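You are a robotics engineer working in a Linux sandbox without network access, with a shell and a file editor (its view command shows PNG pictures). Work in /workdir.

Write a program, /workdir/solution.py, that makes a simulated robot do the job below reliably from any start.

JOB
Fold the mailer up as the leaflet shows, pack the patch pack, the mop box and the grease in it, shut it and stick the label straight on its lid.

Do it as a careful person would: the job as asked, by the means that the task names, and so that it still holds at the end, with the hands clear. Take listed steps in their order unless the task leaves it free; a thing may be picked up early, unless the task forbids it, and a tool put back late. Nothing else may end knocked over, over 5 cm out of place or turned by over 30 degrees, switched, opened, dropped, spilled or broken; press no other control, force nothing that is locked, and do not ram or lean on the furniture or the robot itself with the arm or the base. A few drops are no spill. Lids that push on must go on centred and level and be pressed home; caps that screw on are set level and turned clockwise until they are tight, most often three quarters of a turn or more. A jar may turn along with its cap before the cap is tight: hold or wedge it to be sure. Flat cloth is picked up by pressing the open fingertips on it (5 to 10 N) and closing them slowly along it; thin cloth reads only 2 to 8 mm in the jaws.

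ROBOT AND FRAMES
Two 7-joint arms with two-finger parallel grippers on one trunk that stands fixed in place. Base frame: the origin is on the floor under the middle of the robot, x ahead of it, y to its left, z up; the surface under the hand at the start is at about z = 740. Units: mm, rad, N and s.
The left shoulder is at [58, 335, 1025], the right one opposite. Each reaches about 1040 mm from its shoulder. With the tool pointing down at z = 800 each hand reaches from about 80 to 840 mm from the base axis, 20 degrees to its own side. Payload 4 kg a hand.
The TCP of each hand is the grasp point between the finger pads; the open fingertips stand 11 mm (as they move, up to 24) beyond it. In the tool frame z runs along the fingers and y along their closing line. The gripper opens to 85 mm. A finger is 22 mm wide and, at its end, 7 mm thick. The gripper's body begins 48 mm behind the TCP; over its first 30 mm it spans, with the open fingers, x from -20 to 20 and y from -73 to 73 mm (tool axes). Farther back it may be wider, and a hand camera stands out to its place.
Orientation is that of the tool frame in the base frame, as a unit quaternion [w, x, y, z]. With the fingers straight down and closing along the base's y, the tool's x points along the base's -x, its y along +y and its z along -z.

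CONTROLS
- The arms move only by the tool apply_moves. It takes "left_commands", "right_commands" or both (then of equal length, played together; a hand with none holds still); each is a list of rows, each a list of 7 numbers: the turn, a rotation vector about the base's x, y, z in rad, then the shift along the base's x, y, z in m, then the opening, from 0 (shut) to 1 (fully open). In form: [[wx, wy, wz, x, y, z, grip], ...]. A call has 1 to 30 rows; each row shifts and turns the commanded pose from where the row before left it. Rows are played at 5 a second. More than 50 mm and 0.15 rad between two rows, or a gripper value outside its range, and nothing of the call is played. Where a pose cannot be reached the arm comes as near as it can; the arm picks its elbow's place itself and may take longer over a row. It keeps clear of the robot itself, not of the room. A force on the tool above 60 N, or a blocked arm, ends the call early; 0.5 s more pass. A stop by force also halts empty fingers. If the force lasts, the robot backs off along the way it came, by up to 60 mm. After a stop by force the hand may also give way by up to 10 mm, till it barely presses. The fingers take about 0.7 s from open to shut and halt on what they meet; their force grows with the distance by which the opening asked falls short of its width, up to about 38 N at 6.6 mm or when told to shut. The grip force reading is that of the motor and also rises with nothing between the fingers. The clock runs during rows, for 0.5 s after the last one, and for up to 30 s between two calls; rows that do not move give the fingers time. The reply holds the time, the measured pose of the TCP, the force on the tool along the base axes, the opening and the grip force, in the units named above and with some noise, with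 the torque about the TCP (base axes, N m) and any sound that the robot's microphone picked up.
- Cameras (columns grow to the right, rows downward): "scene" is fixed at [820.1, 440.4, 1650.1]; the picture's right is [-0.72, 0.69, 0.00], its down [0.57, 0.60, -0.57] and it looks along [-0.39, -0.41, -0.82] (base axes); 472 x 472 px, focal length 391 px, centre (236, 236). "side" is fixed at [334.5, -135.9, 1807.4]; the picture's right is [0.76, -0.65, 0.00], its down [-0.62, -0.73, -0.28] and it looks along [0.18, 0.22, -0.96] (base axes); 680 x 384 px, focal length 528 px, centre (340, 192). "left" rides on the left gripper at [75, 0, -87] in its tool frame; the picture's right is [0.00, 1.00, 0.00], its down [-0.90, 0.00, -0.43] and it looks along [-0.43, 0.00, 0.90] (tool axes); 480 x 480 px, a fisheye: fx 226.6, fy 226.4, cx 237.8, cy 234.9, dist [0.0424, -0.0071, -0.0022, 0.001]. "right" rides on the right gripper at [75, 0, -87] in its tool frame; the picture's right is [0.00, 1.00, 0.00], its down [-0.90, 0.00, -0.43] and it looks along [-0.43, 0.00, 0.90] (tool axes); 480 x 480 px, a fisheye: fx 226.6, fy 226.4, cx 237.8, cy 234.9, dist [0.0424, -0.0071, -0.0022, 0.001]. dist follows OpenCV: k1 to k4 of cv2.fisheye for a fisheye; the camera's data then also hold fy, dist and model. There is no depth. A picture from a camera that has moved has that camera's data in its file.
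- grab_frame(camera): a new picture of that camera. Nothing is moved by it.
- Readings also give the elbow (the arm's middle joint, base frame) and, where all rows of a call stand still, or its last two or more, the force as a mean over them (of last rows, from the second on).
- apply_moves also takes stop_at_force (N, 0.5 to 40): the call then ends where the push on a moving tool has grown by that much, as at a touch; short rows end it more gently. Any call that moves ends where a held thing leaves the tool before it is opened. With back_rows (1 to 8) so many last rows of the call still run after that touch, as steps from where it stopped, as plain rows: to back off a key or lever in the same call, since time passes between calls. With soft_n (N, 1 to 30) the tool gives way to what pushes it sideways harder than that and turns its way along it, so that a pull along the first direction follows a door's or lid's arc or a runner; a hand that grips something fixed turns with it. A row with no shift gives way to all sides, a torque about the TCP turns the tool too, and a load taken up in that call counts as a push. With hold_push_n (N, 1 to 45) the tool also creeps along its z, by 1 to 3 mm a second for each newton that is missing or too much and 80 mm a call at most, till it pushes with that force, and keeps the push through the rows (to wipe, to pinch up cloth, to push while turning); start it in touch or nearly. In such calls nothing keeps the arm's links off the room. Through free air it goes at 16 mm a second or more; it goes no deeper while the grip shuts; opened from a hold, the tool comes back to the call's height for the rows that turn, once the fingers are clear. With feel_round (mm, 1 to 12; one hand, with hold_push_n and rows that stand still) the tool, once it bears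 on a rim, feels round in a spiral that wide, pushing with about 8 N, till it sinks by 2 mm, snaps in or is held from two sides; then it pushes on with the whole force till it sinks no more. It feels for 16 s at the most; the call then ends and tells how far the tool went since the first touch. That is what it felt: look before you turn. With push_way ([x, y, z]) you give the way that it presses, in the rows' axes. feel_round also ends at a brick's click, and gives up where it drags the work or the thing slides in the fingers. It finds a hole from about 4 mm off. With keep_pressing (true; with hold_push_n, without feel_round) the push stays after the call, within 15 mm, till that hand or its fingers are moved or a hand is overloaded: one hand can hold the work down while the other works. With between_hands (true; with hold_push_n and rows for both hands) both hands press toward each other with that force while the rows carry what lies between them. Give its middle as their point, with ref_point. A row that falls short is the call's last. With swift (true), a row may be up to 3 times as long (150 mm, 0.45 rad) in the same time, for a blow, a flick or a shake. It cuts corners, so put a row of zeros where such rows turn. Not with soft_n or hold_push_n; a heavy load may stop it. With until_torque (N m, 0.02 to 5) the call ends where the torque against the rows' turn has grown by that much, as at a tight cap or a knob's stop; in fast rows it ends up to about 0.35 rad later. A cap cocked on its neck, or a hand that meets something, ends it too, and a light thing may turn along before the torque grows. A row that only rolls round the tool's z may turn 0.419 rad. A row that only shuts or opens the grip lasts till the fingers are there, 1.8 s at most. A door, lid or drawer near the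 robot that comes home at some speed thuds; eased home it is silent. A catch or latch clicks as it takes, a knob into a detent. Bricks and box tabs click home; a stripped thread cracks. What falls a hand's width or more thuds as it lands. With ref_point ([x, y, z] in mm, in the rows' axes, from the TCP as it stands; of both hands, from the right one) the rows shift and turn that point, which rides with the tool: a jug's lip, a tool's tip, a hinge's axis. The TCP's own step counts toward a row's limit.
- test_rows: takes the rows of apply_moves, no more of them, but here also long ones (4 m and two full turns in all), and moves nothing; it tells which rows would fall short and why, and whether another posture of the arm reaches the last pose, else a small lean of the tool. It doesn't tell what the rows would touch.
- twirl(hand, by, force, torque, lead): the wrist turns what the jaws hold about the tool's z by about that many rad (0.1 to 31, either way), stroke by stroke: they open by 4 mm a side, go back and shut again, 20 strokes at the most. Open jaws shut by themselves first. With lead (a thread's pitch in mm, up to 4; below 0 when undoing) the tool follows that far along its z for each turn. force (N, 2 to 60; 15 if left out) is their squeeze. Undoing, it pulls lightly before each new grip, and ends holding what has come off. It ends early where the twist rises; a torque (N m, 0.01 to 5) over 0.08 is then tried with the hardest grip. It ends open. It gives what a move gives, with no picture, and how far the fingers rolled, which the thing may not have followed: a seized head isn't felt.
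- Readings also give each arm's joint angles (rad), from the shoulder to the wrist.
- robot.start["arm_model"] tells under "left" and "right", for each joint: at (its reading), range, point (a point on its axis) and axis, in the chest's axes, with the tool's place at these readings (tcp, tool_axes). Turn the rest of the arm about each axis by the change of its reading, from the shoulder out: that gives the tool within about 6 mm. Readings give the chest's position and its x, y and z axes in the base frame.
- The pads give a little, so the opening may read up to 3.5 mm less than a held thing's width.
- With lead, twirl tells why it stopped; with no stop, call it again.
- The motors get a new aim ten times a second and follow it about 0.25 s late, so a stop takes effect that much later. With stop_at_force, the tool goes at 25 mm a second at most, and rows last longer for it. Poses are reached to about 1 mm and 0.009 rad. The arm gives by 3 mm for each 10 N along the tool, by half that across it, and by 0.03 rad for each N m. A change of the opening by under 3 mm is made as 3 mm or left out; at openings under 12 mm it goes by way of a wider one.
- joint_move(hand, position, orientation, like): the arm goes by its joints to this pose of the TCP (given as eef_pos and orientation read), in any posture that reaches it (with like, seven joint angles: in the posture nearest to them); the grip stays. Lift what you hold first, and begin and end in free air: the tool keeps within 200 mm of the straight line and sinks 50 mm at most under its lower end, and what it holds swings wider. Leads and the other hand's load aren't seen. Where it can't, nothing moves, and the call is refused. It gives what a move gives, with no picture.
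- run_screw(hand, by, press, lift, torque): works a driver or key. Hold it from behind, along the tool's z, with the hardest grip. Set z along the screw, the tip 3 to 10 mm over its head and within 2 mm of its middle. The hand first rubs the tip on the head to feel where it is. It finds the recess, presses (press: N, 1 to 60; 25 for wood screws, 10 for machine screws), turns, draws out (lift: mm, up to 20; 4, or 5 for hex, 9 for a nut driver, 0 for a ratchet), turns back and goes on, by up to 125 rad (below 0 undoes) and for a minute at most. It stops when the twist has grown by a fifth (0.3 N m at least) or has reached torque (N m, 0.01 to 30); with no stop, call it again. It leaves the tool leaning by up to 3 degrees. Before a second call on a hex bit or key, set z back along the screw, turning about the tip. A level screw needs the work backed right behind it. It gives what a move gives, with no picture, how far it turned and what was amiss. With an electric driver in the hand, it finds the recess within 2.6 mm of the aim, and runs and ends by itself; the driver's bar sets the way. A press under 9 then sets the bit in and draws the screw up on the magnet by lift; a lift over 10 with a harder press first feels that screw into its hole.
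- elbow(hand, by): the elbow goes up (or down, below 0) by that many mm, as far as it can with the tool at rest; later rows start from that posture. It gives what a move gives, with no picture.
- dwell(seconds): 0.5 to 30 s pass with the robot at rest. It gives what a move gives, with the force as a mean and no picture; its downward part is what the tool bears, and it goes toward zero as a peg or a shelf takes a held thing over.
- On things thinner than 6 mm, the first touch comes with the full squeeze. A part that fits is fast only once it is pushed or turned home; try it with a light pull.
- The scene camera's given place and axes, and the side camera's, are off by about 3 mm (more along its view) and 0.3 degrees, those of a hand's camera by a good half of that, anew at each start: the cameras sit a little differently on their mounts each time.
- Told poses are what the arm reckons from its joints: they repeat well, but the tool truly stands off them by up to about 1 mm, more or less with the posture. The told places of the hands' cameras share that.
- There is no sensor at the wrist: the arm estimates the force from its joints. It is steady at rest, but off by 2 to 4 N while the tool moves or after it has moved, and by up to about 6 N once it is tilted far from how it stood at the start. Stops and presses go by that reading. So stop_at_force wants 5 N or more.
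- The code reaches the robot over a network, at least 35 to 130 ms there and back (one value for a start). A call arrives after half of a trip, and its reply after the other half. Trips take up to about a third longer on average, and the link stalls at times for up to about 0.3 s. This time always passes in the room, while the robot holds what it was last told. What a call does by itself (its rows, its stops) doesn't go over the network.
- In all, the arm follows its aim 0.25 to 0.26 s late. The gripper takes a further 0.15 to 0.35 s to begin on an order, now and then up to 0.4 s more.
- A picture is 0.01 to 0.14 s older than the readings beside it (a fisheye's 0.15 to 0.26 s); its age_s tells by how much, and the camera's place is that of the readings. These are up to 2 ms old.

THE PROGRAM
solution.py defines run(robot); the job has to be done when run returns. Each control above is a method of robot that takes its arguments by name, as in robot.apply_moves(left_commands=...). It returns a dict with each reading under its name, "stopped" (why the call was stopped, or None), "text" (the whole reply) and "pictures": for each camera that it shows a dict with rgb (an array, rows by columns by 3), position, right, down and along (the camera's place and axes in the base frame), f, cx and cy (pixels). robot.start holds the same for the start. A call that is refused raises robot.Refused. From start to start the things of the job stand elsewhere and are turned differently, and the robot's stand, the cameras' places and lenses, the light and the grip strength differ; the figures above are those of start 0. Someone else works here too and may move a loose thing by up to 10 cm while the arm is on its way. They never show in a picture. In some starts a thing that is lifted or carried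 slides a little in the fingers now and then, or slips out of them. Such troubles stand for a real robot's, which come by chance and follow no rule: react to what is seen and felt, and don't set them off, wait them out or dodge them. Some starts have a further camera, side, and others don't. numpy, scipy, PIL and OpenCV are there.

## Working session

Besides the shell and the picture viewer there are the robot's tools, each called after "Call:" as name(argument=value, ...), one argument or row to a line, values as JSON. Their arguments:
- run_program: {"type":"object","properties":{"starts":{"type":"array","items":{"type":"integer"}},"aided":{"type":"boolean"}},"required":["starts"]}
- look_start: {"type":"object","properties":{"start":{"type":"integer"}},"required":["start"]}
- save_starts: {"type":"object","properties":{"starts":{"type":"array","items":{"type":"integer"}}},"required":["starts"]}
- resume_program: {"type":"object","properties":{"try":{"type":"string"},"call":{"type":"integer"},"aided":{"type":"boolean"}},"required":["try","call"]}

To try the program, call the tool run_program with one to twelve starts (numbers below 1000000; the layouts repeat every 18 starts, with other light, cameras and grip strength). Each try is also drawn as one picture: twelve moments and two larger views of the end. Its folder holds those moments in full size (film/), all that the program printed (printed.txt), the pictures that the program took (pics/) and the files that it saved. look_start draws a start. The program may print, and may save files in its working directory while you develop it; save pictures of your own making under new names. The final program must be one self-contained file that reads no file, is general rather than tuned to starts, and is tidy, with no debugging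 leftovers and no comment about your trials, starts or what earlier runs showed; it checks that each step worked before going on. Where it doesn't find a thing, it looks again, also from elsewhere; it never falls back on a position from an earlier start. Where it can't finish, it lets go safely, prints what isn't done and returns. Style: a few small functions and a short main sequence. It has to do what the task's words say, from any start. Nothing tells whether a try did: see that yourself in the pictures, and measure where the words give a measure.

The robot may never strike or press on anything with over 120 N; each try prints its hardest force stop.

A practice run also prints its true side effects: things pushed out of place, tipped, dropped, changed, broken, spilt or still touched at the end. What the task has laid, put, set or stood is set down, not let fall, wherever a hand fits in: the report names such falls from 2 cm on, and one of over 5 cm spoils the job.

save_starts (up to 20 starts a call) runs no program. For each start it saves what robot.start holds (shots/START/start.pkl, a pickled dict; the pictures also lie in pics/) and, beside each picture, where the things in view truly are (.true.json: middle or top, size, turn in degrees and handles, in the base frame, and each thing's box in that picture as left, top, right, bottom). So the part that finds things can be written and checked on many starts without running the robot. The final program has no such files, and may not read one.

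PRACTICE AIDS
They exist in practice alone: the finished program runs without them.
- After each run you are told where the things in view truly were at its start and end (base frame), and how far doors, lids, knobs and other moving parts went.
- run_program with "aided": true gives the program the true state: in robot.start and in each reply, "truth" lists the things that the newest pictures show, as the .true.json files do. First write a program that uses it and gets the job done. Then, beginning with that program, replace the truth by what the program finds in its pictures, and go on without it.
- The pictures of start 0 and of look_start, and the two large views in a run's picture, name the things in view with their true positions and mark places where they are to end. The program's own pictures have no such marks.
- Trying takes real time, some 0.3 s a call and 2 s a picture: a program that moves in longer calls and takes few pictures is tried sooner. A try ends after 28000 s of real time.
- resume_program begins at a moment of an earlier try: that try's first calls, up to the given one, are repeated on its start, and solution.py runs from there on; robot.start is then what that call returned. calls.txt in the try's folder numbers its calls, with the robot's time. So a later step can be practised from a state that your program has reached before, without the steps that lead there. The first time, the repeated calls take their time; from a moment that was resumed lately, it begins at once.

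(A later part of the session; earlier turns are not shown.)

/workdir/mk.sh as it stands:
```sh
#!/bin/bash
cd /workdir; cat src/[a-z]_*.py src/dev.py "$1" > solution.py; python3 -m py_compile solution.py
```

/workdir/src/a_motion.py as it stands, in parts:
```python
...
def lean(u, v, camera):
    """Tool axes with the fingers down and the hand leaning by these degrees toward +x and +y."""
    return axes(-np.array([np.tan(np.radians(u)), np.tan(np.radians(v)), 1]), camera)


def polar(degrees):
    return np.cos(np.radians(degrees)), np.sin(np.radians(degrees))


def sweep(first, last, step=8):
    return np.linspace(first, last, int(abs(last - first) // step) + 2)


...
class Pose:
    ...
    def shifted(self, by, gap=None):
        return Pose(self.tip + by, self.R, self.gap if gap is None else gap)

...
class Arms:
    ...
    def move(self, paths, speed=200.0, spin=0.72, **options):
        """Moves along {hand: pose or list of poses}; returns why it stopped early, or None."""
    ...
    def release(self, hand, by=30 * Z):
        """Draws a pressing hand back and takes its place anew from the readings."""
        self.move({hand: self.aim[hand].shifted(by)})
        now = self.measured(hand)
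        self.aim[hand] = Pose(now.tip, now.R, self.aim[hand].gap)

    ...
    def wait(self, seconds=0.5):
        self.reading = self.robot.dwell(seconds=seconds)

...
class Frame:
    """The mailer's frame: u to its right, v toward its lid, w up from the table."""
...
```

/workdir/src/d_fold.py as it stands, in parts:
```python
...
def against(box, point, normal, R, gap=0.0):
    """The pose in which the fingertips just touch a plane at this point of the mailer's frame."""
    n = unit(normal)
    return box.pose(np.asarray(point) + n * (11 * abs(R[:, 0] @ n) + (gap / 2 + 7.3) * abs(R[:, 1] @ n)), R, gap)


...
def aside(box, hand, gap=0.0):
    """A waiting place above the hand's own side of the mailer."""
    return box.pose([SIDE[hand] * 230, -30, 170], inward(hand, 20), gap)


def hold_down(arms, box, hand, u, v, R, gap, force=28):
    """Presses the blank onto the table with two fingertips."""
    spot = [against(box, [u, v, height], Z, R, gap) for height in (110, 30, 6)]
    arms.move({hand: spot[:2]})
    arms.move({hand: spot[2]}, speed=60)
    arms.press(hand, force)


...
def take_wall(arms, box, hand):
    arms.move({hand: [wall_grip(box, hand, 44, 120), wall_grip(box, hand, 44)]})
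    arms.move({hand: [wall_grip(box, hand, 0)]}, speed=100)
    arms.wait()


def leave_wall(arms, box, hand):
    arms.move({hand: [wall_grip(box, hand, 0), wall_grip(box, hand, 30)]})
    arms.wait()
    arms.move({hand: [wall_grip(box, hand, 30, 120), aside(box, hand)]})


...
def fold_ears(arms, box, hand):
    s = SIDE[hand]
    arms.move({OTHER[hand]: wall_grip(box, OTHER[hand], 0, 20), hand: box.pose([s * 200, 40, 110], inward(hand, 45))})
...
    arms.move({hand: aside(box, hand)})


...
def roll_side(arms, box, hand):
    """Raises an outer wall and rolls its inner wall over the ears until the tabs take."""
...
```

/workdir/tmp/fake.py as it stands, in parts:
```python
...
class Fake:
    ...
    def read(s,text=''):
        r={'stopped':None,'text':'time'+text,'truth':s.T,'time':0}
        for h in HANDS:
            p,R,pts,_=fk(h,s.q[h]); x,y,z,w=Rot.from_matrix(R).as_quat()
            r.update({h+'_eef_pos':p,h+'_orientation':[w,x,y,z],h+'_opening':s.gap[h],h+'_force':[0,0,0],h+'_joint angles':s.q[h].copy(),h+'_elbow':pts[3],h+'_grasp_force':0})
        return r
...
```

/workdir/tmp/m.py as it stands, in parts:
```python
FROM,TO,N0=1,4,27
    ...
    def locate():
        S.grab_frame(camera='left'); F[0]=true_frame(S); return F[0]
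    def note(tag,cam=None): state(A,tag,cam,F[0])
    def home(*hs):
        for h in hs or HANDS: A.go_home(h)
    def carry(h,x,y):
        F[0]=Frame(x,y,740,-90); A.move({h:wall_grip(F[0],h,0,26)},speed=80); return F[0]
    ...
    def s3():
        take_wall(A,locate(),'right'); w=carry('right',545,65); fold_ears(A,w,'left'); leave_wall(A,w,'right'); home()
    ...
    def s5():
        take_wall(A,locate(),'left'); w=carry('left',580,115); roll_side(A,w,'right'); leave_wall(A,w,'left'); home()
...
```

```bash
cd /workdir && cat src/d_fold.py && cat src/dev.py && cat tmp/m.py
```

```text
# ---------------------------------------------------------------- folding the tray

def against(box, point, normal, R, gap=0.0):
    """The pose in which the fingertips just touch a plane at this point of the mailer's frame."""
    n = unit(normal)
    return box.pose(np.asarray(point) + n * (11 * abs(R[:, 0] @ n) + (gap / 2 + 7.3) * abs(R[:, 1] @ n)), R, gap)


def inward(hand, by=25):
    """Tool axes for a hand that leans to its own side with its camera toward the middle."""
    return lean(SIDE[hand] * by, 0, -SIDE[hand] * X)


def aside(box, hand, gap=0.0):
    """A waiting place above the hand's own side of the mailer."""
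    return box.pose([SIDE[hand] * 230, -30, 170], inward(hand, 20), gap)


def hold_down(arms, box, hand, u, v, R, gap, force=28):
    """Presses the blank onto the table with two fingertips."""
    spot = [against(box, [u, v, height], Z, R, gap) for height in (110, 30, 6)]
    arms.move({hand: spot[:2]})
    arms.move({hand: spot[2]}, speed=60)
    arms.press(hand, force)


def rock_blank(arms, box):
    """Creases the blank behind its floor, so that both ends can stand off the table."""
    R = axes(-Z, Y)

    def edge(angle, radius):
        cos, sin = polar(angle)
        return box.pose([50, 45.5 - radius * cos, radius * sin - 1], R, 20)

    arms.move({"right": [box.pose([50, -135, height], R, 20) for height in (120, 10)]})
    hold_down(arms, box, "left", 10, 108, inward("left", 35), 70, 20)
    arms.move({"right": [edge(0, 178), edge(0, 160)]}, speed=40)
    arms.move({"right": [edge(angle, 160) for angle in sweep(5, 60, 5)]}, speed=100)
    note('rocked')  #D
    arms.move({"right": [edge(angle, 160) for angle in (50, 40, 30)] + [edge(25, 205)]}, speed=150)
    note('let go')  #D
    R = lean(0, -38, -X)
    arms.move({"right": [box.pose([45, -160, 60], axes(-Z, -X)), box.pose([45, -150, 20], R), box.pose([45, -98, 7], R)]})
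    arms.release("left", 60 * Z)
    spot = [against(box, [0, 44, height], Z, inward("left", 35), 14) for height in (65, 45, 6)]
    arms.move({"left": spot[:2]})
    arms.move({"left": spot[2]}, speed=50)
    arms.press("left", 28)
    note('propped', 'right')  #D


def fold_front(arms, box):
    """Folds the front wall well past upright, from where it springs back to nearly upright."""
    def push(angle):
        cos, sin = polar(angle)
        R = lean(0, np.interp(angle, [60, 150], [-38, -20]), -X)
        n = np.array([0, -sin, -cos])
        return against(box, np.array([45, -56.5 - 45 * cos, 1.4 + 45 * sin]) + 1.4 * n, n, R)

    arms.move({"right": [push(angle) for angle in sweep(25, 144)]}, speed=120)
    arms.wait(8)
    note('front over', 'left')  #D
    arms.move({"right": [push(angle) for angle in sweep(144, 60)] + [push(60).shifted(130 * Z)]})
    arms.release("left", 100 * Z)
    note('front done', 'left')  #D


def swing_lid(arms, box, first, last):
    """Swings the back wall and lid forward by a finger behind them, and lets them spring back."""
    def behind(angle, out=0):
        cos, sin = polar(angle)
        n = np.array([0, sin, -cos])
        u = np.interp(angle, [100, 125], [-116, -50]) - out
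        R = lean(np.interp(angle, [70, 105], [-45, -35]), np.interp(angle, [30, 90, 115, 140], [0, 30, 30, 10]), X)
        return against(box, np.array([u, 56.5 + 120 * cos, 1.4 + 120 * sin]) + 1.4 * n, n, R)

    arms.move({"left": [behind(first, 55).shifted(100 * Z), behind(first, 55), behind(first)]})
    arms.move({"left": [behind(angle) for angle in sweep(first, last)]}, speed=160)
    arms.wait(2 if last < 120 else 8)
    note(f'back at {last}', 'left')  #D
    rest = 0.6 * last - 14
    arms.move({"left": [behind(angle) for angle in sweep(last, rest)] + [behind(rest, 60)]})
    note('back let go', 'left')  #D


def fold_back(arms, box):
    hold_down(arms, box, "right", -30, -4, lean(30, 0, X), 30)
    swing_lid(arms, box, 9, 84)
    arms.release("right", 100 * Z)
    box = locate()
    hold_down(arms, box, "right", 195, 0, lean(8, 0, X), 75, 30)
    swing_lid(arms, box, 22, 140)
    arms.release("right", 100 * Z)
    arms.move({"left": aside(box, "left")})


def wall_grip(box, hand, gap, height=25):
    """The pose of a hand round the front wall, on its own side of the middle."""
    tilt = turn(X, 3)
    return box.pose([0, -56.5, 0] + tilt @ [SIDE[hand] * 18, 0, height], tilt @ inward(hand, 40), gap)


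def take_wall(arms, box, hand):
    arms.move({hand: [wall_grip(box, hand, 44, 120), wall_grip(box, hand, 44)]})
    arms.move({hand: [wall_grip(box, hand, 0)]}, speed=100)
    arms.wait()


def leave_wall(arms, box, hand):
    arms.move({hand: [wall_grip(box, hand, 0), wall_grip(box, hand, 30)]})
    arms.wait()
    arms.move({hand: [wall_grip(box, hand, 30, 120), aside(box, hand)]})


def fold_flap(arms, box, hand, hinge, end, radius, last):
    """Turns an ear or wing in about its upright hinge; end is -1 at the front, 1 at the back."""
    s = SIDE[hand]

    def push(angle, off=0.0):
        cos, sin = polar(angle)
        swing = turn(Z, -s * end * np.interp(angle, [30, 150], [0, 35]) * (end > 0))
        n = np.array([s * sin, end * cos, 0])
        return against(box, hinge + radius * np.array([s * cos, -end * sin, 0]) + (1.4 + off) * n, n, swing @ inward(hand, 45))

    start = push(0, 20)
    arms.move({hand: [start.shifted(box.R @ [s * 45, 0, 45]), start] + [push(angle) for angle in sweep(0, last, 12)]}, speed=150)
    arms.wait(3)
    note(f'flap {hand} {end} over', hand)  #D
    arms.move({hand: [push(angle) for angle in sweep(last, 80, 15)] + [push(80).shifted(box.R @ [s * 70, 0, 20])]})
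    note(f'flap {hand} {end} rest', hand)  #D


def fold_ears(arms, box, hand):
    s = SIDE[hand]
    arms.move({OTHER[hand]: wall_grip(box, OTHER[hand], 0, 20), hand: box.pose([s * 200, 40, 110], inward(hand, 45))})
    fold_flap(arms, box, hand, np.array([s * 95, 61.5, 30]), 1, 38, 158)
    fold_flap(arms, box, hand, np.array([s * 95, -58.3, 36]), -1, 38, 152)
    arms.move({hand: aside(box, hand)})


def tipped(box, hand, degrees):
    """The mailer's frame with the hand's side raised, resting on the opposite edge of its floor."""
    s = SIDE[hand]
    frame, edge = Frame(*box.origin, box.yaw), np.array([-s * 98.3, 0, 0])
    frame.R = box.R @ turn(Y, -s * degrees)
    frame.origin = box.point(edge) - frame.R @ edge
    return frame


def roll_side(arms, box, hand):
    """Raises an outer wall and rolls its inner wall over the ears until the tabs take."""
    s, holder = SIDE[hand], OTHER[hand]

    def lift(angle, v=-48):
        cos, sin = polar(angle)
        tip = [s * (109 + 70 * cos), v, 1.4 + 70 * sin - np.interp(angle, [32, 60, 90], [26, 19, 5])]
        return box.pose(tip, lean(s * 30, -35, Y))

    def roll(angle):
        cos, sin = polar(angle)
        out = np.interp(angle, [0, 45, 120, 172], [30, 35, 35, 0])
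        R = lean(s * out, np.interp(angle, [0, 60, 150], [-35, -15, -10]), Y)
        radius = np.interp(angle, [120, 180], [40, 34])
        u = np.interp(angle, [60, 120], [98.3, 91.5]) - radius * sin + np.interp(angle, [0, 90, 180], [12, 6, 1.4]) * cos
        w = 59.5 + radius * cos + np.interp(angle, [0, 90, 180], [0, 4, 0])
        gap = max(0.0, (101 - u) / polar(out)[0])
        return box.pose([s * (u + gap / 2 * polar(out)[0]), np.interp(angle, [0, 45], [-48, -36]), w - gap / 2 * polar(out)[1]], R, gap)

    under = lift(32, -85)
    arms.move({holder: wall_grip(tipped(box, hand, 10), holder, 0, 23), hand: [under.shifted(90 * Z), under]})
    note('tipped', hand)  #D
    arms.move({hand: lift(32)}, speed=80)
    arms.move({holder: wall_grip(box, holder, 0, 19)}, speed=40)
    note('level', hand)  #D
    for a, b in ((32, 60), (60, 90)):  #D
        arms.move({hand: [lift(angle) for angle in sweep(a, b)]}, speed=120)  #D
        note(f'raised {b}', hand)  #D
    for a, b in ((0, 45), (45, 90), (90, 120), (120, 150), (150, 165), (165, 180)):  #D
        arms.move({hand: [roll(angle) for angle in sweep(a, b)]}, speed=100)  #D
        note(f'rolled {b}', hand)  #D
    arms.move({hand: roll(180).shifted(0, gap=0)})
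    arms.wait()
    note('squeezed', hand)  #D
    arms.move({hand: [roll(180).shifted(0, gap=26), roll(180).shifted(0, gap=26), roll(180).shifted(70 * Z, gap=26)]})
    note('side done', hand)  #D

# ---- development aids
import pickle, os, re
np.set_printoptions(precision=1,suppress=True,linewidth=200)
SHORT={'mailer front wall':'F','mailer back wall':'B','mailer lid':'lid','mailer tuck flap':'tuck'}
for s,c in(('left','l'),('right','r')):
    for n,k in(('front ear','FE'),('back ear','BE'),('outer wall','O'),('wall top','T'),('inner wall','I'),('lid wing','W')): SHORT[f'mailer {s} {n}']=c+k
class Spy:
    def __init__(s,robot,n0=0): s._r=robot; s.n=n0; s.start=robot.start; s.Refused=robot.Refused; s.truth={}; s.note(robot.start); s.seen={}; s.log=[]
    def note(s,r):
        s.seen={t['name']:t for t in r.get('truth',[])}; s.truth.update(s.seen)
    def __getattr__(s,name):
        f=getattr(s._r,name)
        def call(**kw):
            r=f(**kw); s.n+=1; s.note(r)
            if 'left_eef_pos' in r: s.log.append((s.n,name,{k:v for k,v in r.items() if k not in('pictures','text')}))
            for line in r['text'].split('\n'):
                if not re.match(r'(time|left_|right_|chest |taken|(left|right) joints allow|stops so far)',line) and name!='test_rows': print(f'   [{s.n}] '+line.replace('the force on the tool changed by as much as was asked; the commanded pose now lies on the row\'s line, as far along as the tool got','touch')[:170])
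            return r
        return call
def state(A,tag,cam=None,M=None,hands=HANDS):
    S=A.robot
    if cam: 
        seen={}
        for c in cam.split(): S.grab_frame(camera=c); seen.update(S.seen)
        S.seen=seen
    t=S.seen; m=t.get('mailer')
    s=f'[{S.n}] {tag}: '
    if m: s+=f"M{V(M.local(m['centre']) if M else m['centre'],0)} {m['yaw']-(M.yaw if M else 0):.0f} t{m['tilt']} | "
    s+=' '.join(f"{SHORT[n]}={t[n]['now']:.0f}" for n in SHORT if n in t and abs(t[n]['now'])>.5)
    for h in hands:
        p=A.measured(h); d=p.tip-A.aim[h].tip
        if M is not None: s+=f' |{h[0]} {V(M.local(p.tip),0)} d{V(d@M.R,0)} f{V(A.force(h)@M.R,0)}'
    print(s)
def true_frame(S):
    m=S.truth['mailer']; return Frame(m['centre'][0],m['centre'][1],740,m['yaw'])
def V(v,n=1): return '('+','.join(f'{x:.{n}f}' for x in v)+')'
def run(robot):
    S=Spy(robot)
    try: main(S)
    finally: pickle.dump(S.log,open('log.pkl','wb'))
FROM,TO,N0=1,4,27
def main(S):
    global note, locate
    S.n=N0; A=Arms(S); F=[None]
    def locate():
        S.grab_frame(camera='left'); F[0]=true_frame(S); return F[0]
    def note(tag,cam=None): state(A,tag,cam,F[0])
    def home(*hs):
        for h in hs or HANDS: A.go_home(h)
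    def carry(h,x,y):
        F[0]=Frame(x,y,740,-90); A.move({h:wall_grip(F[0],h,0,26)},speed=80); return F[0]
    def s0():
        home('left'); A.go_home('right',True); rock_blank(A,locate()); fold_front(A,locate()); home()
    def s1(): A.go_home('right',True); fold_back(A,locate()); home(); note('walls','left right')
    def s2():
        take_wall(A,locate(),'left'); w=carry('left',545,65); fold_ears(A,w,'right'); leave_wall(A,w,'left'); home()
    def s3():
        take_wall(A,locate(),'right'); w=carry('right',545,65); fold_ears(A,w,'left'); leave_wall(A,w,'right'); home()
    def s4():
        take_wall(A,locate(),'right'); w=carry('right',580,50); roll_side(A,w,'left'); leave_wall(A,w,'right'); home()
    def s5():
        take_wall(A,locate(),'left'); w=carry('left',580,115); roll_side(A,w,'right'); leave_wall(A,w,'left'); home()
    for i,f in enumerate((s0,s1,s2,s3,s4,s5)):
        if FROM<=i<=TO: print(f'=== stage {i} from call {S.n}'); f()
```

```bash
cd /workdir && ls runs | tail -5 && ls runs/025* && cat runs/025*/printed.txt | cut -c1-260 | tail -70
```

```text
021_start9
022_start9
023_start7
024_start7
025_start7
calls.txt
film
film.png
log.pkl
pics
printed.txt
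solution.py
=== stage 1 from call 27
[36] back at 84: M(0,-2,1) 0 t0 | F=80 B=76 lid=7 lFE=-1 lW=11 |l (-115,80,120) d(1,0,1) f(1,4,-3) |r (-31,-2,8) d(-1,2,-4) f(8,-5,26)
[38] back let go: M(0,-2,1) 0 t0 | F=80 B=36 lid=1 lFE=-1 lW=1 rFE=-1 |l (-175,160,64) d(1,0,1) f(-1,-1,-3) |r (-31,-2,8) d(-1,2,-4) f(9,-6,28)
   [39] stopped in row 2 (right hand): the held thing left the tool; the commanded pose is now the measured one
[48] back at 140: M(-1,-0,2) 0 t0 | F=80 lid=6 lFE=-1 lW=10 rFE=-1 rBE=-1 |l (-50,-29,87) d(-0,-0,0) f(0,-1,0) |r (194,2,4) d(-1,2,-4) f(6,-6,30)
[50] back let go: M(-1,-0,2) 0 t0 | lBE=-1 lW=10 rFE=-1 rBE=-1 |l (-176,106,111) d(-0,0,-0) f(0,-0,-1) |r (194,2,4) d(-1,2,-4) f(6,-6,30)
   [51] stopped in row 2 (right hand): the held thing left the tool; the commanded pose is now the measured one
[57] walls: M(-1,-1,2) 0 t0 | lid=1 lFE=-1 lBE=-1 lW=10 |l (-144,-22,239) d(-1,0,-1) f(2,-1,-2) |r (316,1,240) d(-0,-0,-0) f(1,1,-3)
=== stage 2 from call 57
[66] flap right 1 over: M(0,1,1) 0 t0 | F=87 B=71 lid=1 lFE=-1 rFE=-1 rBE=145 |l (-18,-57,24) d(-0,0,4) f(-2,-4,9) |r (65,36,30) d(1,-0,0) f(4,-2,-2)
[68] flap right 1 rest: M(0,1,1) 0 t0 | F=87 B=71 lFE=-1 rFE=-1 rBE=83 |l (-18,-57,24) d(-0,0,4) f(-2,-4,8) |r (182,25,49) d(-1,-1,-1) f(1,-0,-4)
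[71] flap right -1 over: M(0,2,1) 1 t0 | F=87 B=71 lFE=-1 rFE=154 rBE=83 |l (-18,-57,24) d(0,1,4) f(-2,-4,8) |r (67,-30,36) d(0,-0,0) f(2,1,-3)
[73] flap right -1 rest: M(0,2,1) 1 t0 | F=87 B=71 lFE=-1 rFE=89 rBE=83 |l (-18,-57,24) d(0,1,4) f(-2,-4,8) |r (182,-23,56) d(0,-1,0) f(2,0,-3)
=== stage 3 from call 79
[88] flap left 1 over: M(-1,1,1) 0 t0 | F=87 B=69 lFE=-1 lBE=146 lW=10 rFE=89 rBE=83 |l (-65,36,30) d(-0,-0,0) f(-1,-0,0) |r (18,-57,24) d(-0,1,4) f(4,-2,6)
[90] flap left 1 rest: M(-1,1,1) 0 t0 | F=87 lFE=-1 lBE=84 lW=10 rFE=89 rBE=83 |l (-184,26,49) d(-1,-0,-1) f(-1,-1,-1) |r (18,-57,24) d(-0,1,4) f(4,-2,7)
[93] flap left -1 over: M(-1,2,1) 0 t0 | F=87 B=69 lFE=153 lBE=84 rFE=89 rBE=83 |l (-68,-30,36) d(-1,0,-0) f(-1,-0,1) |r (18,-56,24) d(-0,2,4) f(3,-2,5)
[95] flap left -1 rest: M(-1,2,1) 0 t0 | F=87 B=69 lFE=88 lBE=84 rFE=89 rBE=83 |l (-182,-23,56) d(-0,-0,-0) f(-2,-2,-2) |r (17,-56,24) d(-1,2,4) f(3,-1,4)
=== stage 4 from call 101
[108] tipped: M(2,-1,17) 0 t9 | F=87 B=69 lFE=88 rFE=89 rBE=83 rO=9 |l (-169,-85,12) d(-0,0,-0) f(0,-3,0) |r (23,-58,37) d(-0,-0,0) f(1,0,-1)
[111] level: M(1,2,1) -1 t0 | F=87 B=69 lFE=88 lBE=84 lO=24 lT=2 rFE=89 rBE=82 rO=1 |l (-169,-50,12) d(-0,-2,-1) f(0,-2,-4) |r (18,-56,24) d(-0,1,5) f(4,0,7)
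[113] raised 60: M(1,2,1) -1 t0 | F=87 B=69 lFE=88 lBE=84 lO=56 lT=2 rFE=89 rBE=82 rO=1 |l (-144,-49,43) d(0,-1,-0) f(-2,-1,-2) |r (18,-56,24) d(-0,2,5) f(4,0,7)
[115] raised 90: M(1,2,1) -1 t0 | F=87 B=69 lFE=89 lBE=88 lO=87 lT=2 lI=1 rFE=89 rBE=82 rO=1 |l (-108,-49,66) d(1,-1,0) f(-1,-2,-3) |r (18,-56,24) d(-0,2,5) f(3,-0,8)
[117] rolled 45: M(1,2,1) -1 t0 | F=87 B=69 lFE=90 lBE=93 lO=90 lT=30 lI=13 rFE=89 rBE=82 rO=1 |l (-89,-37,82) d(-1,-1,1) f(-1,-4,1) |r (18,-56,24) d(-0,2,5) f(4,0,7)
[119] rolled 90: M(1,2,2) -1 t0 | F=87 B=69 lFE=90 lBE=100 lO=90 lT=57 lI=32 rFE=89 rBE=82 rO=1 |l (-78,-37,48) d(0,-1,0) f(-1,-1,-1) |r (18,-56,24) d(-0,2,5) f(3,0,7)
[121] rolled 120: M(1,2,1) -1 t0 | F=87 B=69 lFE=90 lBE=95 lO=90 lT=41 lI=77 rFE=89 rBE=82 rO=1 |l (-77,-37,27) d(0,-1,1) f(-1,-1,2) |r (18,-56,24) d(-0,2,5) f(3,0,7)
[123] rolled 150: M(1,2,2) -1 t0 | F=87 B=69 lFE=89 lBE=89 lO=89 lT=31 lI=102 rFE=89 rBE=82 rO=1 |l (-81,-37,31) d(5,-1,6) f(3,-3,10) |r (17,-56,24) d(-1,1,5) f(3,0,6)
[125] rolled 165: M(0,2,1) 0 t0 | F=87 B=69 lFE=89 lBE=89 lO=89 lT=26 lI=108 rFE=89 rBE=82 rO=1 |l (-83,-37,34) d(8,-1,9) f(7,-3,14) |r (17,-56,24) d(-1,1,5) f(1,1,6)
[127] rolled 180: M(-2,2,1) 0 t0 | F=86 B=69 lFE=89 lBE=89 lO=89 lT=26 lI=109 rFE=89 rBE=82 rO=1 |l (-85,-37,35) d(11,-1,9) f(11,-4,13) |r (15,-56,24) d(-3,1,5) f(-1,2,4)
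[130] squeezed: M(-2,2,1) 0 t0 | F=86 B=70 lFE=89 lBE=89 lO=89 lT=26 lI=109 rFE=89 rBE=82 rO=1 |l (-85,-37,35) d(11,-1,9) f(11,-4,13) |r (15,-56,24) d(-3,1,5) f(-1,2,4)
   [131] stopped in row 5 (left hand): the held thing left the tool; the commanded pose is now the measured one
[133] side done: M(-2,1,2) 0 t0 | F=87 B=70 lFE=88 lBE=84 lO=51 lT=29 lI=63 rFE=89 rBE=82 rO=1 |l (-95,-36,96) d(0,-0,0) f(1,-2,-0) |r (16,-57,23) d(0,0,0) f(1,-0,-4)
```

```bash
cd /workdir && cat tmp/chk.py && cat tmp/fake.py && cat tmp/tr.py tmp/mm.py && cat shots/7/pics/*scene*.true.json | head -80
```

```text
import sys; sys.path.insert(0,'/workdir/tmp'); sys.path.insert(0,'/workdir/src')
import numpy as np, cv2
from hand import *
G={}; exec(open('/workdir/solution.py').read(),G); globals().update({k:v for k,v in G.items() if not k.startswith('__')})
def both(h): return h+[(-u,v) for u,v in h[::-1]]
P={'base':(None,None,None,both([(98.3,-56.5),(98.3,56.5)])),
 'F':('base',(0,-56.5),-X,both([(95,-56.5),(95,-114)])),'B':('base',(0,56.5),X,both([(95,56.5),(95,114.6)])),
 'lid':('B',(0,114.6),X,both([(87,114.6),(87,224.3)])),'tuck':('lid',(0,224.3),X,both([(82,224.3),(81,262),(77,271),(67,276.5)]))}
for c,s in (('l',-1),('r',1)):
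    m=lambda pts:[(s*u,v) for u,v in pts]
    P[c+'FE']=('F',(s*95,0),-s*Y,m([(95,-59),(147.5,-59),(147.5,-97),(124,-110),(95,-112.5)]))
    P[c+'BE']=('B',(s*95,0),-s*Y,m([(95,59),(147.5,59),(147.5,97),(124,110),(95,112.5)]))
    P[c+'O']=('base',(s*98.3,0),-s*Y,m([(98.3,-58.5),(156.4,-58.5),(156.4,58.5),(98.3,58.5)]))
    P[c+'T']=(c+'O',(s*156.4,0),-s*Y,m([(156.4,-55),(163.1,-55),(163.1,55),(156.4,55)]))
    P[c+'I']=(c+'T',(s*163.1,0),-s*Y,m([(163.1,-54),(220.3,-51),(220.3,51),(163.1,54)]))
    P[c+'W']=('lid',(s*87,0),-s*Y,m([(87,118),(100,122),(115,134),(128,150),(136,167),(136,201),(87,217)]))
def samples(poly):
    p=np.array(poly,np.float32); e=[a+(b-a)*t for a,b in zip(p,np.roll(p,-1,0)) for t in np.linspace(0,1,int(np.linalg.norm(b-a)/2)+2)]
    g=[(u,v) for u in np.arange(p[:,0].min(),p[:,0].max(),3) for v in np.arange(p[:,1].min(),p[:,1].max(),3) if cv2.pointPolygonTest(p,(float(u),float(v)),False)>0]
    q=np.array(e+g); return np.c_[q,np.full(len(q),1.4)]
PTS={n:samples(p[3]) for n,p in P.items()}
def placed(ang):
    T={'base':(np.eye(3),np.zeros(3))}
    for n,(par,pt,ax,_) in P.items():
        if par: R,t=T[par]; r=turn(ax,ang.get(n,0)); c=np.array([*pt,1.4]); T[n]=(R@r,t+R@(c-r@c))
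    return T
def clear(pose,ang,frame=None,limit=6,extra={}):
    out={}; T=placed(ang); pts={n:PTS[n]@T[n][0].T+T[n][1] for n in P}
    if frame is not None: pts={n:frame.point(p) for n,p in pts.items()}
    pts.update(extra)
    for n,p in pts.items():
        q=(p-pose.tcp)@pose.R
        for b,(c,r,h) in hand_boxes(pose.gap).items():
            d=np.abs((q-c)@r)-h; d=np.linalg.norm(np.maximum(d,0),axis=1)+np.minimum(d.max(1),0); d=d.min()-1.4
            k=(n,b.rstrip('+-'))
            if d<limit and d<out.get(k,99): out[k]=d
    low=min((pose.tcp+corners(b)@pose.R.T)[:,2].min() for b in hand_boxes(pose.gap).values())
    return ' '.join(f'{a}:{b}={d:.0f}' for (a,b),d in sorted(out.items(),key=lambda x:x[1])[:6])+(f' LOW{low:.0f}' if low<4 else '')
O=Frame(0,0,0,0)
def handdist(a,b):
    from fake import boxdist
    return boxdist((a.tcp,a.R,a.gap),(b.tcp,b.R,b.gap))
"dry run: a robot with arms but no physics"
import sys,json,glob; sys.path.insert(0,'/workdir/tmp')
from arm import *
RANGE=np.array(MODEL['left']['range'])
def track(h,q,tcp,R,prev):
    for s in (.25,.5,.75,1):
        p=prev[0]+s*(tcp-prev[0]); Rs=Rot.from_rotvec(s*Rot.from_matrix(R@prev[1].T).as_rotvec()).as_matrix()@prev[1]
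        for _ in range(25):
            a,b,pts,ax=fk(h,q); e=np.r_[(p-a)/1000,.3*Rot.from_matrix(Rs@b.T).as_rotvec()]
            if np.abs(e).max()<1e-4: break
            J=np.vstack([np.cross(ax,a-pts).T/1000,.3*ax.T]); free=np.ones(7)
            for _ in range(3):
                Jf=J*free; dq=Jf.T@np.linalg.solve(Jf@Jf.T+1e-5*np.eye(6),e); dq*=min(1,.2/(np.abs(dq).max()+1e-9))
                bad=(q+dq<RANGE[:,0])|(q+dq>RANGE[:,1])
                if not bad.any(): break
                free[bad]=0
            q=np.clip(q+dq,RANGE[:,0],RANGE[:,1])
    return q,np.abs(e).max()*1000
def boxdist(hl,hr):
    P=[]
    for tcp,R,gap in (hl,hr):
        g=np.array([[i,j,k] for i in(-1,0,1) for j in(-1,0,1) for k in(-1,0,1)])
        P.append([(tcp+R@c,R@r,hf,tcp+(c+(g*hf)@r.T)@R.T) for n,(c,r,hf) in hand_boxes(gap).items() if n!='wrist'])
    best=1e9
    for a,b in ((0,1),(1,0)):
        pts=np.vstack([x[3] for x in P[a]])
        for c,r,hf,_ in P[b]: best=min(best,np.linalg.norm(np.maximum(np.abs((pts-c)@r)-hf,0),axis=1).min())
    return best
class Fake:
    class Refused(Exception): pass
    def __init__(s,start,mailer=None,quiet=False):
        d=pickle.load(open(f'/workdir/shots/{start}/start.pkl','rb')); s.n=0; s.quiet=quiet
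        s.q={h:np.array(d[h+'_joint angles']) for h in HANDS}; s.gap={h:85. for h in HANDS}
        s.cmd={h:fk(h,s.q[h])[:2] for h in HANDS}; T={}
        for f in glob.glob(f'/workdir/shots/{start}/pics/*.true.json'):
            for t in json.load(open(f))['things']: T[t['name']]=t
        if mailer: T['mailer'].update(centre=[*mailer[:2],741],yaw=mailer[2])
        s.T=list(T.values()); s.start=dict(d,**s.read()); s.pics=d['pictures']; s.hist=[]
    def read(s,text=''):
        r={'stopped':None,'text':'time'+text,'truth':s.T,'time':0}
        for h in HANDS:
            p,R,pts,_=fk(h,s.q[h]); x,y,z,w=Rot.from_matrix(R).as_quat()
            r.update({h+'_eef_pos':p,h+'_orientation':[w,x,y,z],h+'_opening':s.gap[h],h+'_force':[0,0,0],h+'_joint angles':s.q[h].copy(),h+'_elbow':pts[3],h+'_grasp_force':0})
        return r
    def apply_moves(s,**kw):
        s.n+=1; rows={h:kw[h+'_commands'] for h in HANDS if h+'_commands' in kw}; W={}
        def worst(k,v):
            if k not in W or v<W[k]: W[k]=v
        for i in range(len(next(iter(rows.values())))):
            for h,r in rows.items():
                r=r[i]; p,R=s.cmd[h]; assert np.linalg.norm(r[:3])<=.1501 and np.linalg.norm(r[3:6])<=.0501
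                s.cmd[h]=(p+1000*np.array(r[3:6]),Rot.from_rotvec(r[:3]).as_matrix()@R); s.gap[h]=85*r[6]
                old=s.q[h]; s.q[h],err=track(h,old,*s.cmd[h],(p,R)); q=s.q[h]; pts=fk(h,q)[2]
                worst(h[0]+'SHORT',-err); m=np.minimum(q-RANGE[:,0],RANGE[:,1]-q); worst(h[0]+'lim',(round(m.min(),2),int(m.argmin())+1)); worst(h[0]+'jump',-np.abs(q-old).max())
                worst(h[0]+'j6',abs(q[5])); worst(h[0]+'Ez',pts[3][2])
                if h=='right': worst('wall',min(pts[3][1],pts[5][1]))
                worst(h[0]+'low',min((s.cmd[h][0]+corners(b)@s.cmd[h][1].T)[:,2].min() for n,b in hand_boxes(s.gap[h]).items() if n[:3] not in('pad','hee'))-740)
            worst('arms',armdist(s.q['left'],s.q['right'])[0])
            if W['arms']<260: worst('hands',boxdist(*[(*s.cmd[h],s.gap[h]) for h in HANDS]))
            s.hist.append((s.n,{h:(*s.cmd[h],s.gap[h]) for h in HANDS}))
        out=[]
        for k,v in W.items():
            bad={'SHORT':lambda:v<-1,'lim':lambda:v[0]<.15,'jump':lambda:v<-.45,'j6':lambda:v<.15,'Ez':lambda:v<1000,'low':lambda:v<6}.get(k[1:]) or {'wall':lambda:v<-400,'arms':lambda:v<150,'hands':lambda:v<25}[k]
            if bad(): out.append(f'{k}={v if k[1:]=="lim" else round(float(v),2)}')
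        if out or not s.quiet: print(f'  <{s.n}>',' | '.join(f"{h[0]} {np.round(s.q[h],1)} sw{swivel(h,fk(h,s.q[h])[2]):.0f}" for h in rows),*out)
        return s.read()
    def joint_move(s,hand,position,orientation,like):
        s.n+=1; w,x,y,z=orientation; R=Rot.from_quat([x,y,z,w]).as_matrix(); p=np.array(position,float)
        s.q[hand],err=track(hand,np.array(like,float),p,R,fk(hand,like)[:2]); s.cmd[hand]=(p,R); return s.read()
    def dwell(s,seconds): s.n+=1; return s.read()
    def grab_frame(s,camera): s.n+=1; return {'pictures':s.pics,'truth':s.T,'text':'time'}
if __name__=='__main__':
    import os; src=open('/workdir/solution.py').read(); os.chdir('/workdir/tmp'); G={}; exec(src,G)
    G['state']=lambda *a,**k:print('--',a[1]) if '-q' not in sys.argv else None
    a=[x for x in sys.argv[1:] if x!='-q']
    F=Fake(int(a[0]),[float(x) for x in a[1:4]] or None,'-q' in sys.argv); G['run'](F); pickle.dump(F.hist,open('hist.pkl','wb'))
import pickle,sys,glob
sys.path.insert(0,'/workdir/src')
src=open('/workdir/src/dev.py').read(); exec(src[src.index('SHORT='):src.index('class Spy')])
L=pickle.load(open(glob.glob(f'/workdir/runs/{sys.argv[1]}*/log.pkl')[0],'rb')); a,b=map(int,sys.argv[2:4]); keys=sys.argv[4:]
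for n,name,r in L:
    if a<=n<=b: print(n,name[:5],f"t={r['time']:.0f}",' '.join(f"{SHORT[t['name']]}={t['now']}" for t in r.get('truth',[]) if 'now' in t and (not keys or SHORT[t['name']] in keys)))
import sys,cv2,numpy as np,glob
run=sys.argv[1]; ims=[]
for n in sys.argv[2:]:
    for f in sorted(glob.glob(f'/workdir/runs/{run}*/pics/{n}*.png')) or sorted(glob.glob(f'/workdir/runs/{run}*/{n}*.png')):
        im=cv2.imread(f); im=cv2.resize(im,(480*im.shape[1]//im.shape[0],480))[:,:480] if im.shape[:2]!=(480,480) else im
        im=np.ascontiguousarray(im); cv2.putText(im,f.split('/')[-1][:-4],(5,15),0,.5,(0,255,255),1); ims.append(im)
c=min(3,len(ims)) if len(ims)!=4 else 2
while len(ims)%c: ims.append(ims[0]*0)
cv2.imwrite('/workdir/tmp/a.png',np.vstack([np.hstack(ims[i:i+c]) for i in range(0,len(ims),c)]))
{"time_s": 0.0, "things": [{"name": "mailer", "centre": [494.0, 89.0, 741.0], "size": [196.0, 113.0, 3.0], "yaw": -95.0, "tilt": 0, "foot_top_z": [740.0, 743.0], "box": [237, 237, 325, 321]}, {"name": "patch pack", "centre": [748.0, 287.0, 749.0], "size": [85.0, 50.0, 18.0], "yaw": -80.0, "tilt": 0, "foot_top_z": [740.0, 758.0], "box": [205, 386, 256, 443]}, {"name": "mailer inside", "top": [498.0, 88.0, 743.0], "size": [152.0, 86.0], "yaw": -95.0}, {"name": "mop box", "centre": [573.0, 363.0, 748.0], "size": [90.0, 40.0, 17.0], "yaw": -7.0, "tilt": 0, "foot_top_z": [740.0, 757.0], "box": [305, 376, 359, 419]}, {"name": "grease", "centre": [495.0, -216.0, 750.0], "size": [85.0, 28.0, 20.0], "yaw": -25.0, "tilt": 0, "foot_top_z": [740.0, 760.0], "box": [195, 185, 228, 200]}, {"name": "label", "centre": [557.0, -344.0, 816.0], "size": [90.0, 60.0, 0.0], "yaw": -99.0, "tilt": 0, "foot_top_z": [815.0, 816.0], "box": [150, 141, 182, 168]}, {"name": "mailer left inner wall",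 "centre": [509.0, 280.0, 741.0], "handles": [[511.0, 300.0, 741.0]], "moves": "turns", "axis": [1.0, -0.08, 0.0], "pivot": [507.0, 251.0, 741.0], "now": 0.0, "shut_open": [90.0, 0.0], "box": [299, 324, 358, 369]}, {"name": "mailer left wall top", "centre": [507.0, 248.0, 741.0], "moves": "turns", "axis": [1.0, -0.08, 0.0], "pivot": [506.0, 245.0, 741.0], "now": 0.0, "shut_open": [90.0, 0.0], "box": [297, 321, 342, 346]}, {"name": "mailer left outer wall", "centre": [504.0, 216.0, 741.0], "moves": "turns", "axis": [1.0, -0.08, 0.0], "pivot": [502.0, 187.0, 741.0], "now": -0.0, "shut_open": [90.0, 0.0], "box": [281, 299, 342, 345]}, {"name": "mailer left front ear", "centre": [420.0, 215.0, 741.0], "handles": [[425.0, 234.0, 741.0]], "moves": "turns", "axis": [1.0, -0.08, 0.0], "pivot": [416.0, 190.0, 741.0], "now": -0.0, "shut_open": [90.0, 0.0], "box": [326, 288, 354, 316]}, {"name": "mailer right inner wall", "centre": [478.0, -102.0, 741.0], "handles": [[477.0, -123.0, 741.0]], "moves": "turns", "axis": [-1.0, 0.08, 0.0], "pivot": [481.0, -74.0, 741.0], "now": 0.0, "shut_open": [90.0, 0.0], "box": [217, 205, 265, 235]}, {"name": "label feeder", "centre": [610.0, -353.0, 777.0], "size": [120.0, 118.0, 75.0], "yaw": -99.0, "tilt": 0, "foot_top_z": [740.0, 815.0], "box": [119, 142, 175, 201]}, {"name": "mailer right wall top", "centre": [481.0, -71.0, 741.0], "moves": "turns", "axis": [-1.0, 0.08, 0.0], "pivot": [481.0, -67.0, 741.0], "now": 0.0, "shut_open": [90.0, 0.0], "box": [226, 220, 265, 237]}, {"name": "mailer left back ear", "centre": [587.0, 201.0, 741.0], "handles": [[585.0, 221.0, 741.0]], "moves": "turns", "axis": [1.0, -0.08, 0.0], "pivot": [587.0, 176.0, 741.0], "now": 0.0, "shut_open": [90.0, 0.0], "box": [257, 320, 291, 349]}, {"name": "mailer right outer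 wall", "centre": [484.0, -38.0, 741.0], "moves": "turns", "axis": [-1.0, 0.08, 0.0], "pivot": [486.0, -9.0, 741.0], "now": -0.0, "shut_open": [90.0, 0.0], "box": [226, 221, 279, 254]}, {"name": "mailer right back ear", "centre": [568.0, -37.0, 741.0], "handles": [[563.0, -57.0, 741.0]], "moves": "turns", "axis": [-1.0, 0.08, 0.0], "pivot": [572.0, -13.0, 741.0], "now": 0.0, "shut_open": [90.0, 0.0], "box": [213, 241, 237, 264]}]}
```

```bash
cd /workdir && python3 tmp/tr.py 025 44 102 F B | awk 'NR%2==1' | tr '\n' ';' ; echo; nproc; cat tmp/hand.py
```

```text
44 apply t=104 ;46 apply t=112 F=80.4;49 apply t=124 ;52 apply t=126 ;54 joint t=130 B=77.6;59 apply t=145 F=80.3 B=77.6;61 dwell t=147 F=86.9 B=75.8;63 apply t=150 F=87.0 B=74.3;65 dwell t=158 F=86.9 B=71.0;69 apply t=167 F=86.7 B=71.0;72 apply t=173 F=86.8 B=71.0;75 apply t=177 F=80.7 B=70.9;77 apply t=180 ;79 joint t=183 ;82 apply t=187 F=86.6 B=70.5;84 apply t=189 F=85.8 B=70.4;86 apply t=197 F=86.8 B=68.8;89 apply t=203 F=86.8;92 dwell t=212 F=86.6 B=68.8;96 apply t=216 F=86.7 B=68.8;98 dwell t=219 F=80.9 B=68.9;100 joint t=223 ;
2
import numpy as np
def bar(p,q,r,hx):
    "box around a link in the tool's y-z plane"
    p,q=np.array(p,float),np.array(q,float); d=q-p; L=np.linalg.norm(d); d/=L
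    R=np.array([[1,0,0],[0,d[1],d[0]],[0,-d[0],d[1]]])
    return np.array([0,*(p+q)/2]),R,np.array([hx,r,L/2+r*.8])
def box(lo,hi): lo,hi=np.array(lo,float),np.array(hi,float); return (lo+hi)/2,np.eye(3),(hi-lo)/2
def hand_boxes(gap):
    "name -> (centre, R, half) in the TCP frame"
    B={}; z0=-138.4
    s=(gap/2-5.6)/57.5; a=np.arcsin(s); da=np.radians(40.06)-a
    J=np.array([13.2+57.5*s,60.9+57.5*np.cos(a)+z0]); K=J+[18,-6.5]
    Dv=np.array([30.6,54.9+z0]); C=Dv+[31.5*np.cos(da)+4.1*np.sin(da),31.5*np.sin(da)-4.1*np.cos(da)]
    tip=J[1]+44.5
    for n,m in(('+',1),('-',-1)):
        f=lambda p:(m*p[0],p[1])
        y0,y1=sorted((m*gap/2,m*(gap/2+7.3)))
        B['pad'+n]=box([-11,y0,tip-37.5],[11,y1,tip])
        y0,y1=sorted((m*gap/2,m*(gap/2+12.5))); B['heel'+n]=box([-9,y0,tip-42],[9,y1,tip-7])
        B['follower'+n]=bar(f(J),f(K),6,13.5)
        B['spring'+n]=bar(f((13.2,60.9+z0)),f(J),5.5,19.5)
        B['coupler'+n]=bar(f(C),f(K),5.5,13.5)
        B['driver'+n]=bar(f(Dv),f(C),7,12)
    B['palm']=box([-20,-42,-100],[20,42,-66])
    B['body']=box([-37,-38,-150],[37,38,-88])
    B['wrist']=box([-39,-39,-360],[39,39,-150])
    B['camera']=box([62,-16,-120],[102,16,-82])
    B['bracket']=box([35,-6,-128],[75,6,-102])
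    B['block']=box([-53,-20,-122],[-35,20,-85])
    B['vision']=box([40,-46,-165],[88,46,-138])
    return B
CORN=np.array([[i,j,k] for i in(-1,1) for j in(-1,1) for k in(-1,1)])
EDGES=[(a,b) for a in range(8) for b in range(a) if bin(a^b).count('1')==1]
def corners(b): return b[0]+(CORN*b[2])@b[1].T
```

```bash
cd /workdir && python3 - <<'E'
s=open('src/d_fold.py').read()
a=s.index('def swing_lid'); b=s.index('def wall_grip')
new='''def behind_lid(box, angle, out=0):
    """The pose of a left finger behind the lid; once that lies forward, on the back wall itself."""
    cos, sin = polar(angle)
    n = np.array([0, sin, -cos])
    u = np.interp(angle, [100, 125], [-116, -40]) - out
    radius = np.interp(angle, [118, 136], [120, 50])
    R = lean(np.interp(angle, [70, 105], [-45, -35]), np.interp(angle, [30, 90, 115, 140], [0, 30, 30, 10]), X)
    return against(box, np.array([u, 56.5 + radius * cos, 1.4 + radius * sin]) + 1.4 * n, n, R)


def swing_lid(arms, box, first, last, seconds):
    """Swings the back wall and lid forward, holds them there and lets them spring back."""
    start = behind_lid(box, first, 55)
    arms.move({"left": [start.shifted(100 * Z), start, behind_lid(box, first)]})
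    arms.move({"left": [behind_lid(box, angle) for angle in sweep(first, last, 6)]}, speed=160)
    arms.wait(seconds)
    note(f'back at {last}', 'left scene')  #D
    rest = 0.6 * last - 14
    arms.move({"left": [behind_lid(box, angle) for angle in sweep(last, rest, 6)] + [behind_lid(box, rest, 60)]})
    note('back let go', 'left')  #D


def fold_back(arms, box):
    hold_down(arms, box, "right", -30, -4, lean(30, 0, X), 30)
    swing_lid(arms, box, 9, 84, 2)
    arms.release("right", 100 * Z)
    box = locate()
    hold_down(arms, box, "right", 195, 0, lean(8, 0, X), 75, 30)
    swing_lid(arms, box, 22, 156, 8)
    arms.release("right", 100 * Z)
    arms.move({"left": aside(box, "left")})


def nudge_back(arms, box):
    """Sets the back wall upright once more, so that its ears lie low."""
    start = behind_lid(box, 62, 55)
    arms.move({"left": [aside(box, "left"), start] + [behind_lid(box, angle) for angle in sweep(62, 98)]})
    note('nudged', 'left')  #D
    arms.move({"left": [behind_lid(box, 70), behind_lid(box, 70, 55), aside(box, "left")]})
    note('nudge done', 'left')  #D


'''
open('src/d_fold.py','w').write(s[:a]+new+s[b:])
m=open('tmp/m.py').read()
m=m.replace("w=carry('right',580,50); roll_side","w=carry('right',580,50); nudge_back(A,w); roll_side")
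open('tmp/m.py','w').write(m)
E
./mk.sh tmp/m.py && python3 tmp/fake.py 7 494 89 -95 -q
```

```text
=== stage 1 from call 27
=== stage 2 from call 49
=== stage 3 from call 67
=== stage 4 from call 85
  <64> l [ 0.1  1.3  0.4  0.5 -1.   2.   1.5] sw-21 llim=(np.float64(0.04), 6)
  <66> l [ 0.3  0.9  0.6  2.5 -2.2  1.2  2.1] sw-23 | r [ 0.4  0.9  0.2  1.8 -1.6  1.   2.7] sw-10 llim=(np.float64(0.05), 4)
  <67> l [ 0.3  0.9  0.5  2.4 -2.2  1.1  2. ] sw-23 llim=(np.float64(0.09), 4)
```

```bash
cd /workdir && python3 - <<'E'
m=open('tmp/m.py').read()
a=m.index('    def s3():'); b=m.index('    def s5():')
m=m[:a]+'''    def s3():
        take_wall(A,locate(),'right'); w=carry('right',545,65); fold_ears(A,w,'left')
    def s4():
        w=F[0]=Frame(545,65,740,-90); nudge_back(A,w); w=carry('right',580,50); roll_side(A,w,'left'); leave_wall(A,w,'right'); home()
'''+m[b:]
m=m.replace('FROM,TO,N0=1,4,27','FROM,TO,N0=1,5,27')
open('tmp/m.py','w').write(m)
E
./mk.sh tmp/m.py && python3 tmp/fake.py 7 494 89 -95 -q
```

```text
=== stage 1 from call 27
=== stage 2 from call 49
=== stage 3 from call 67
=== stage 4 from call 80
  <54> l [ 0.1  1.1  0.5  0.8 -0.9  1.9  1.7] sw-23 llim=(np.float64(0.13), 6)
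  <57> l [ 0.3  0.9  0.6  2.5 -2.2  1.2  2.1] sw-24 | r [ 0.4  0.9  0.2  1.8 -1.6  1.   2.7] sw-10 llim=(np.float64(0.05), 4)
  <58> l [ 0.3  0.9  0.6  2.4 -2.2  1.1  2. ] sw-24 llim=(np.float64(0.09), 4)
=== stage 5 from call 102
```

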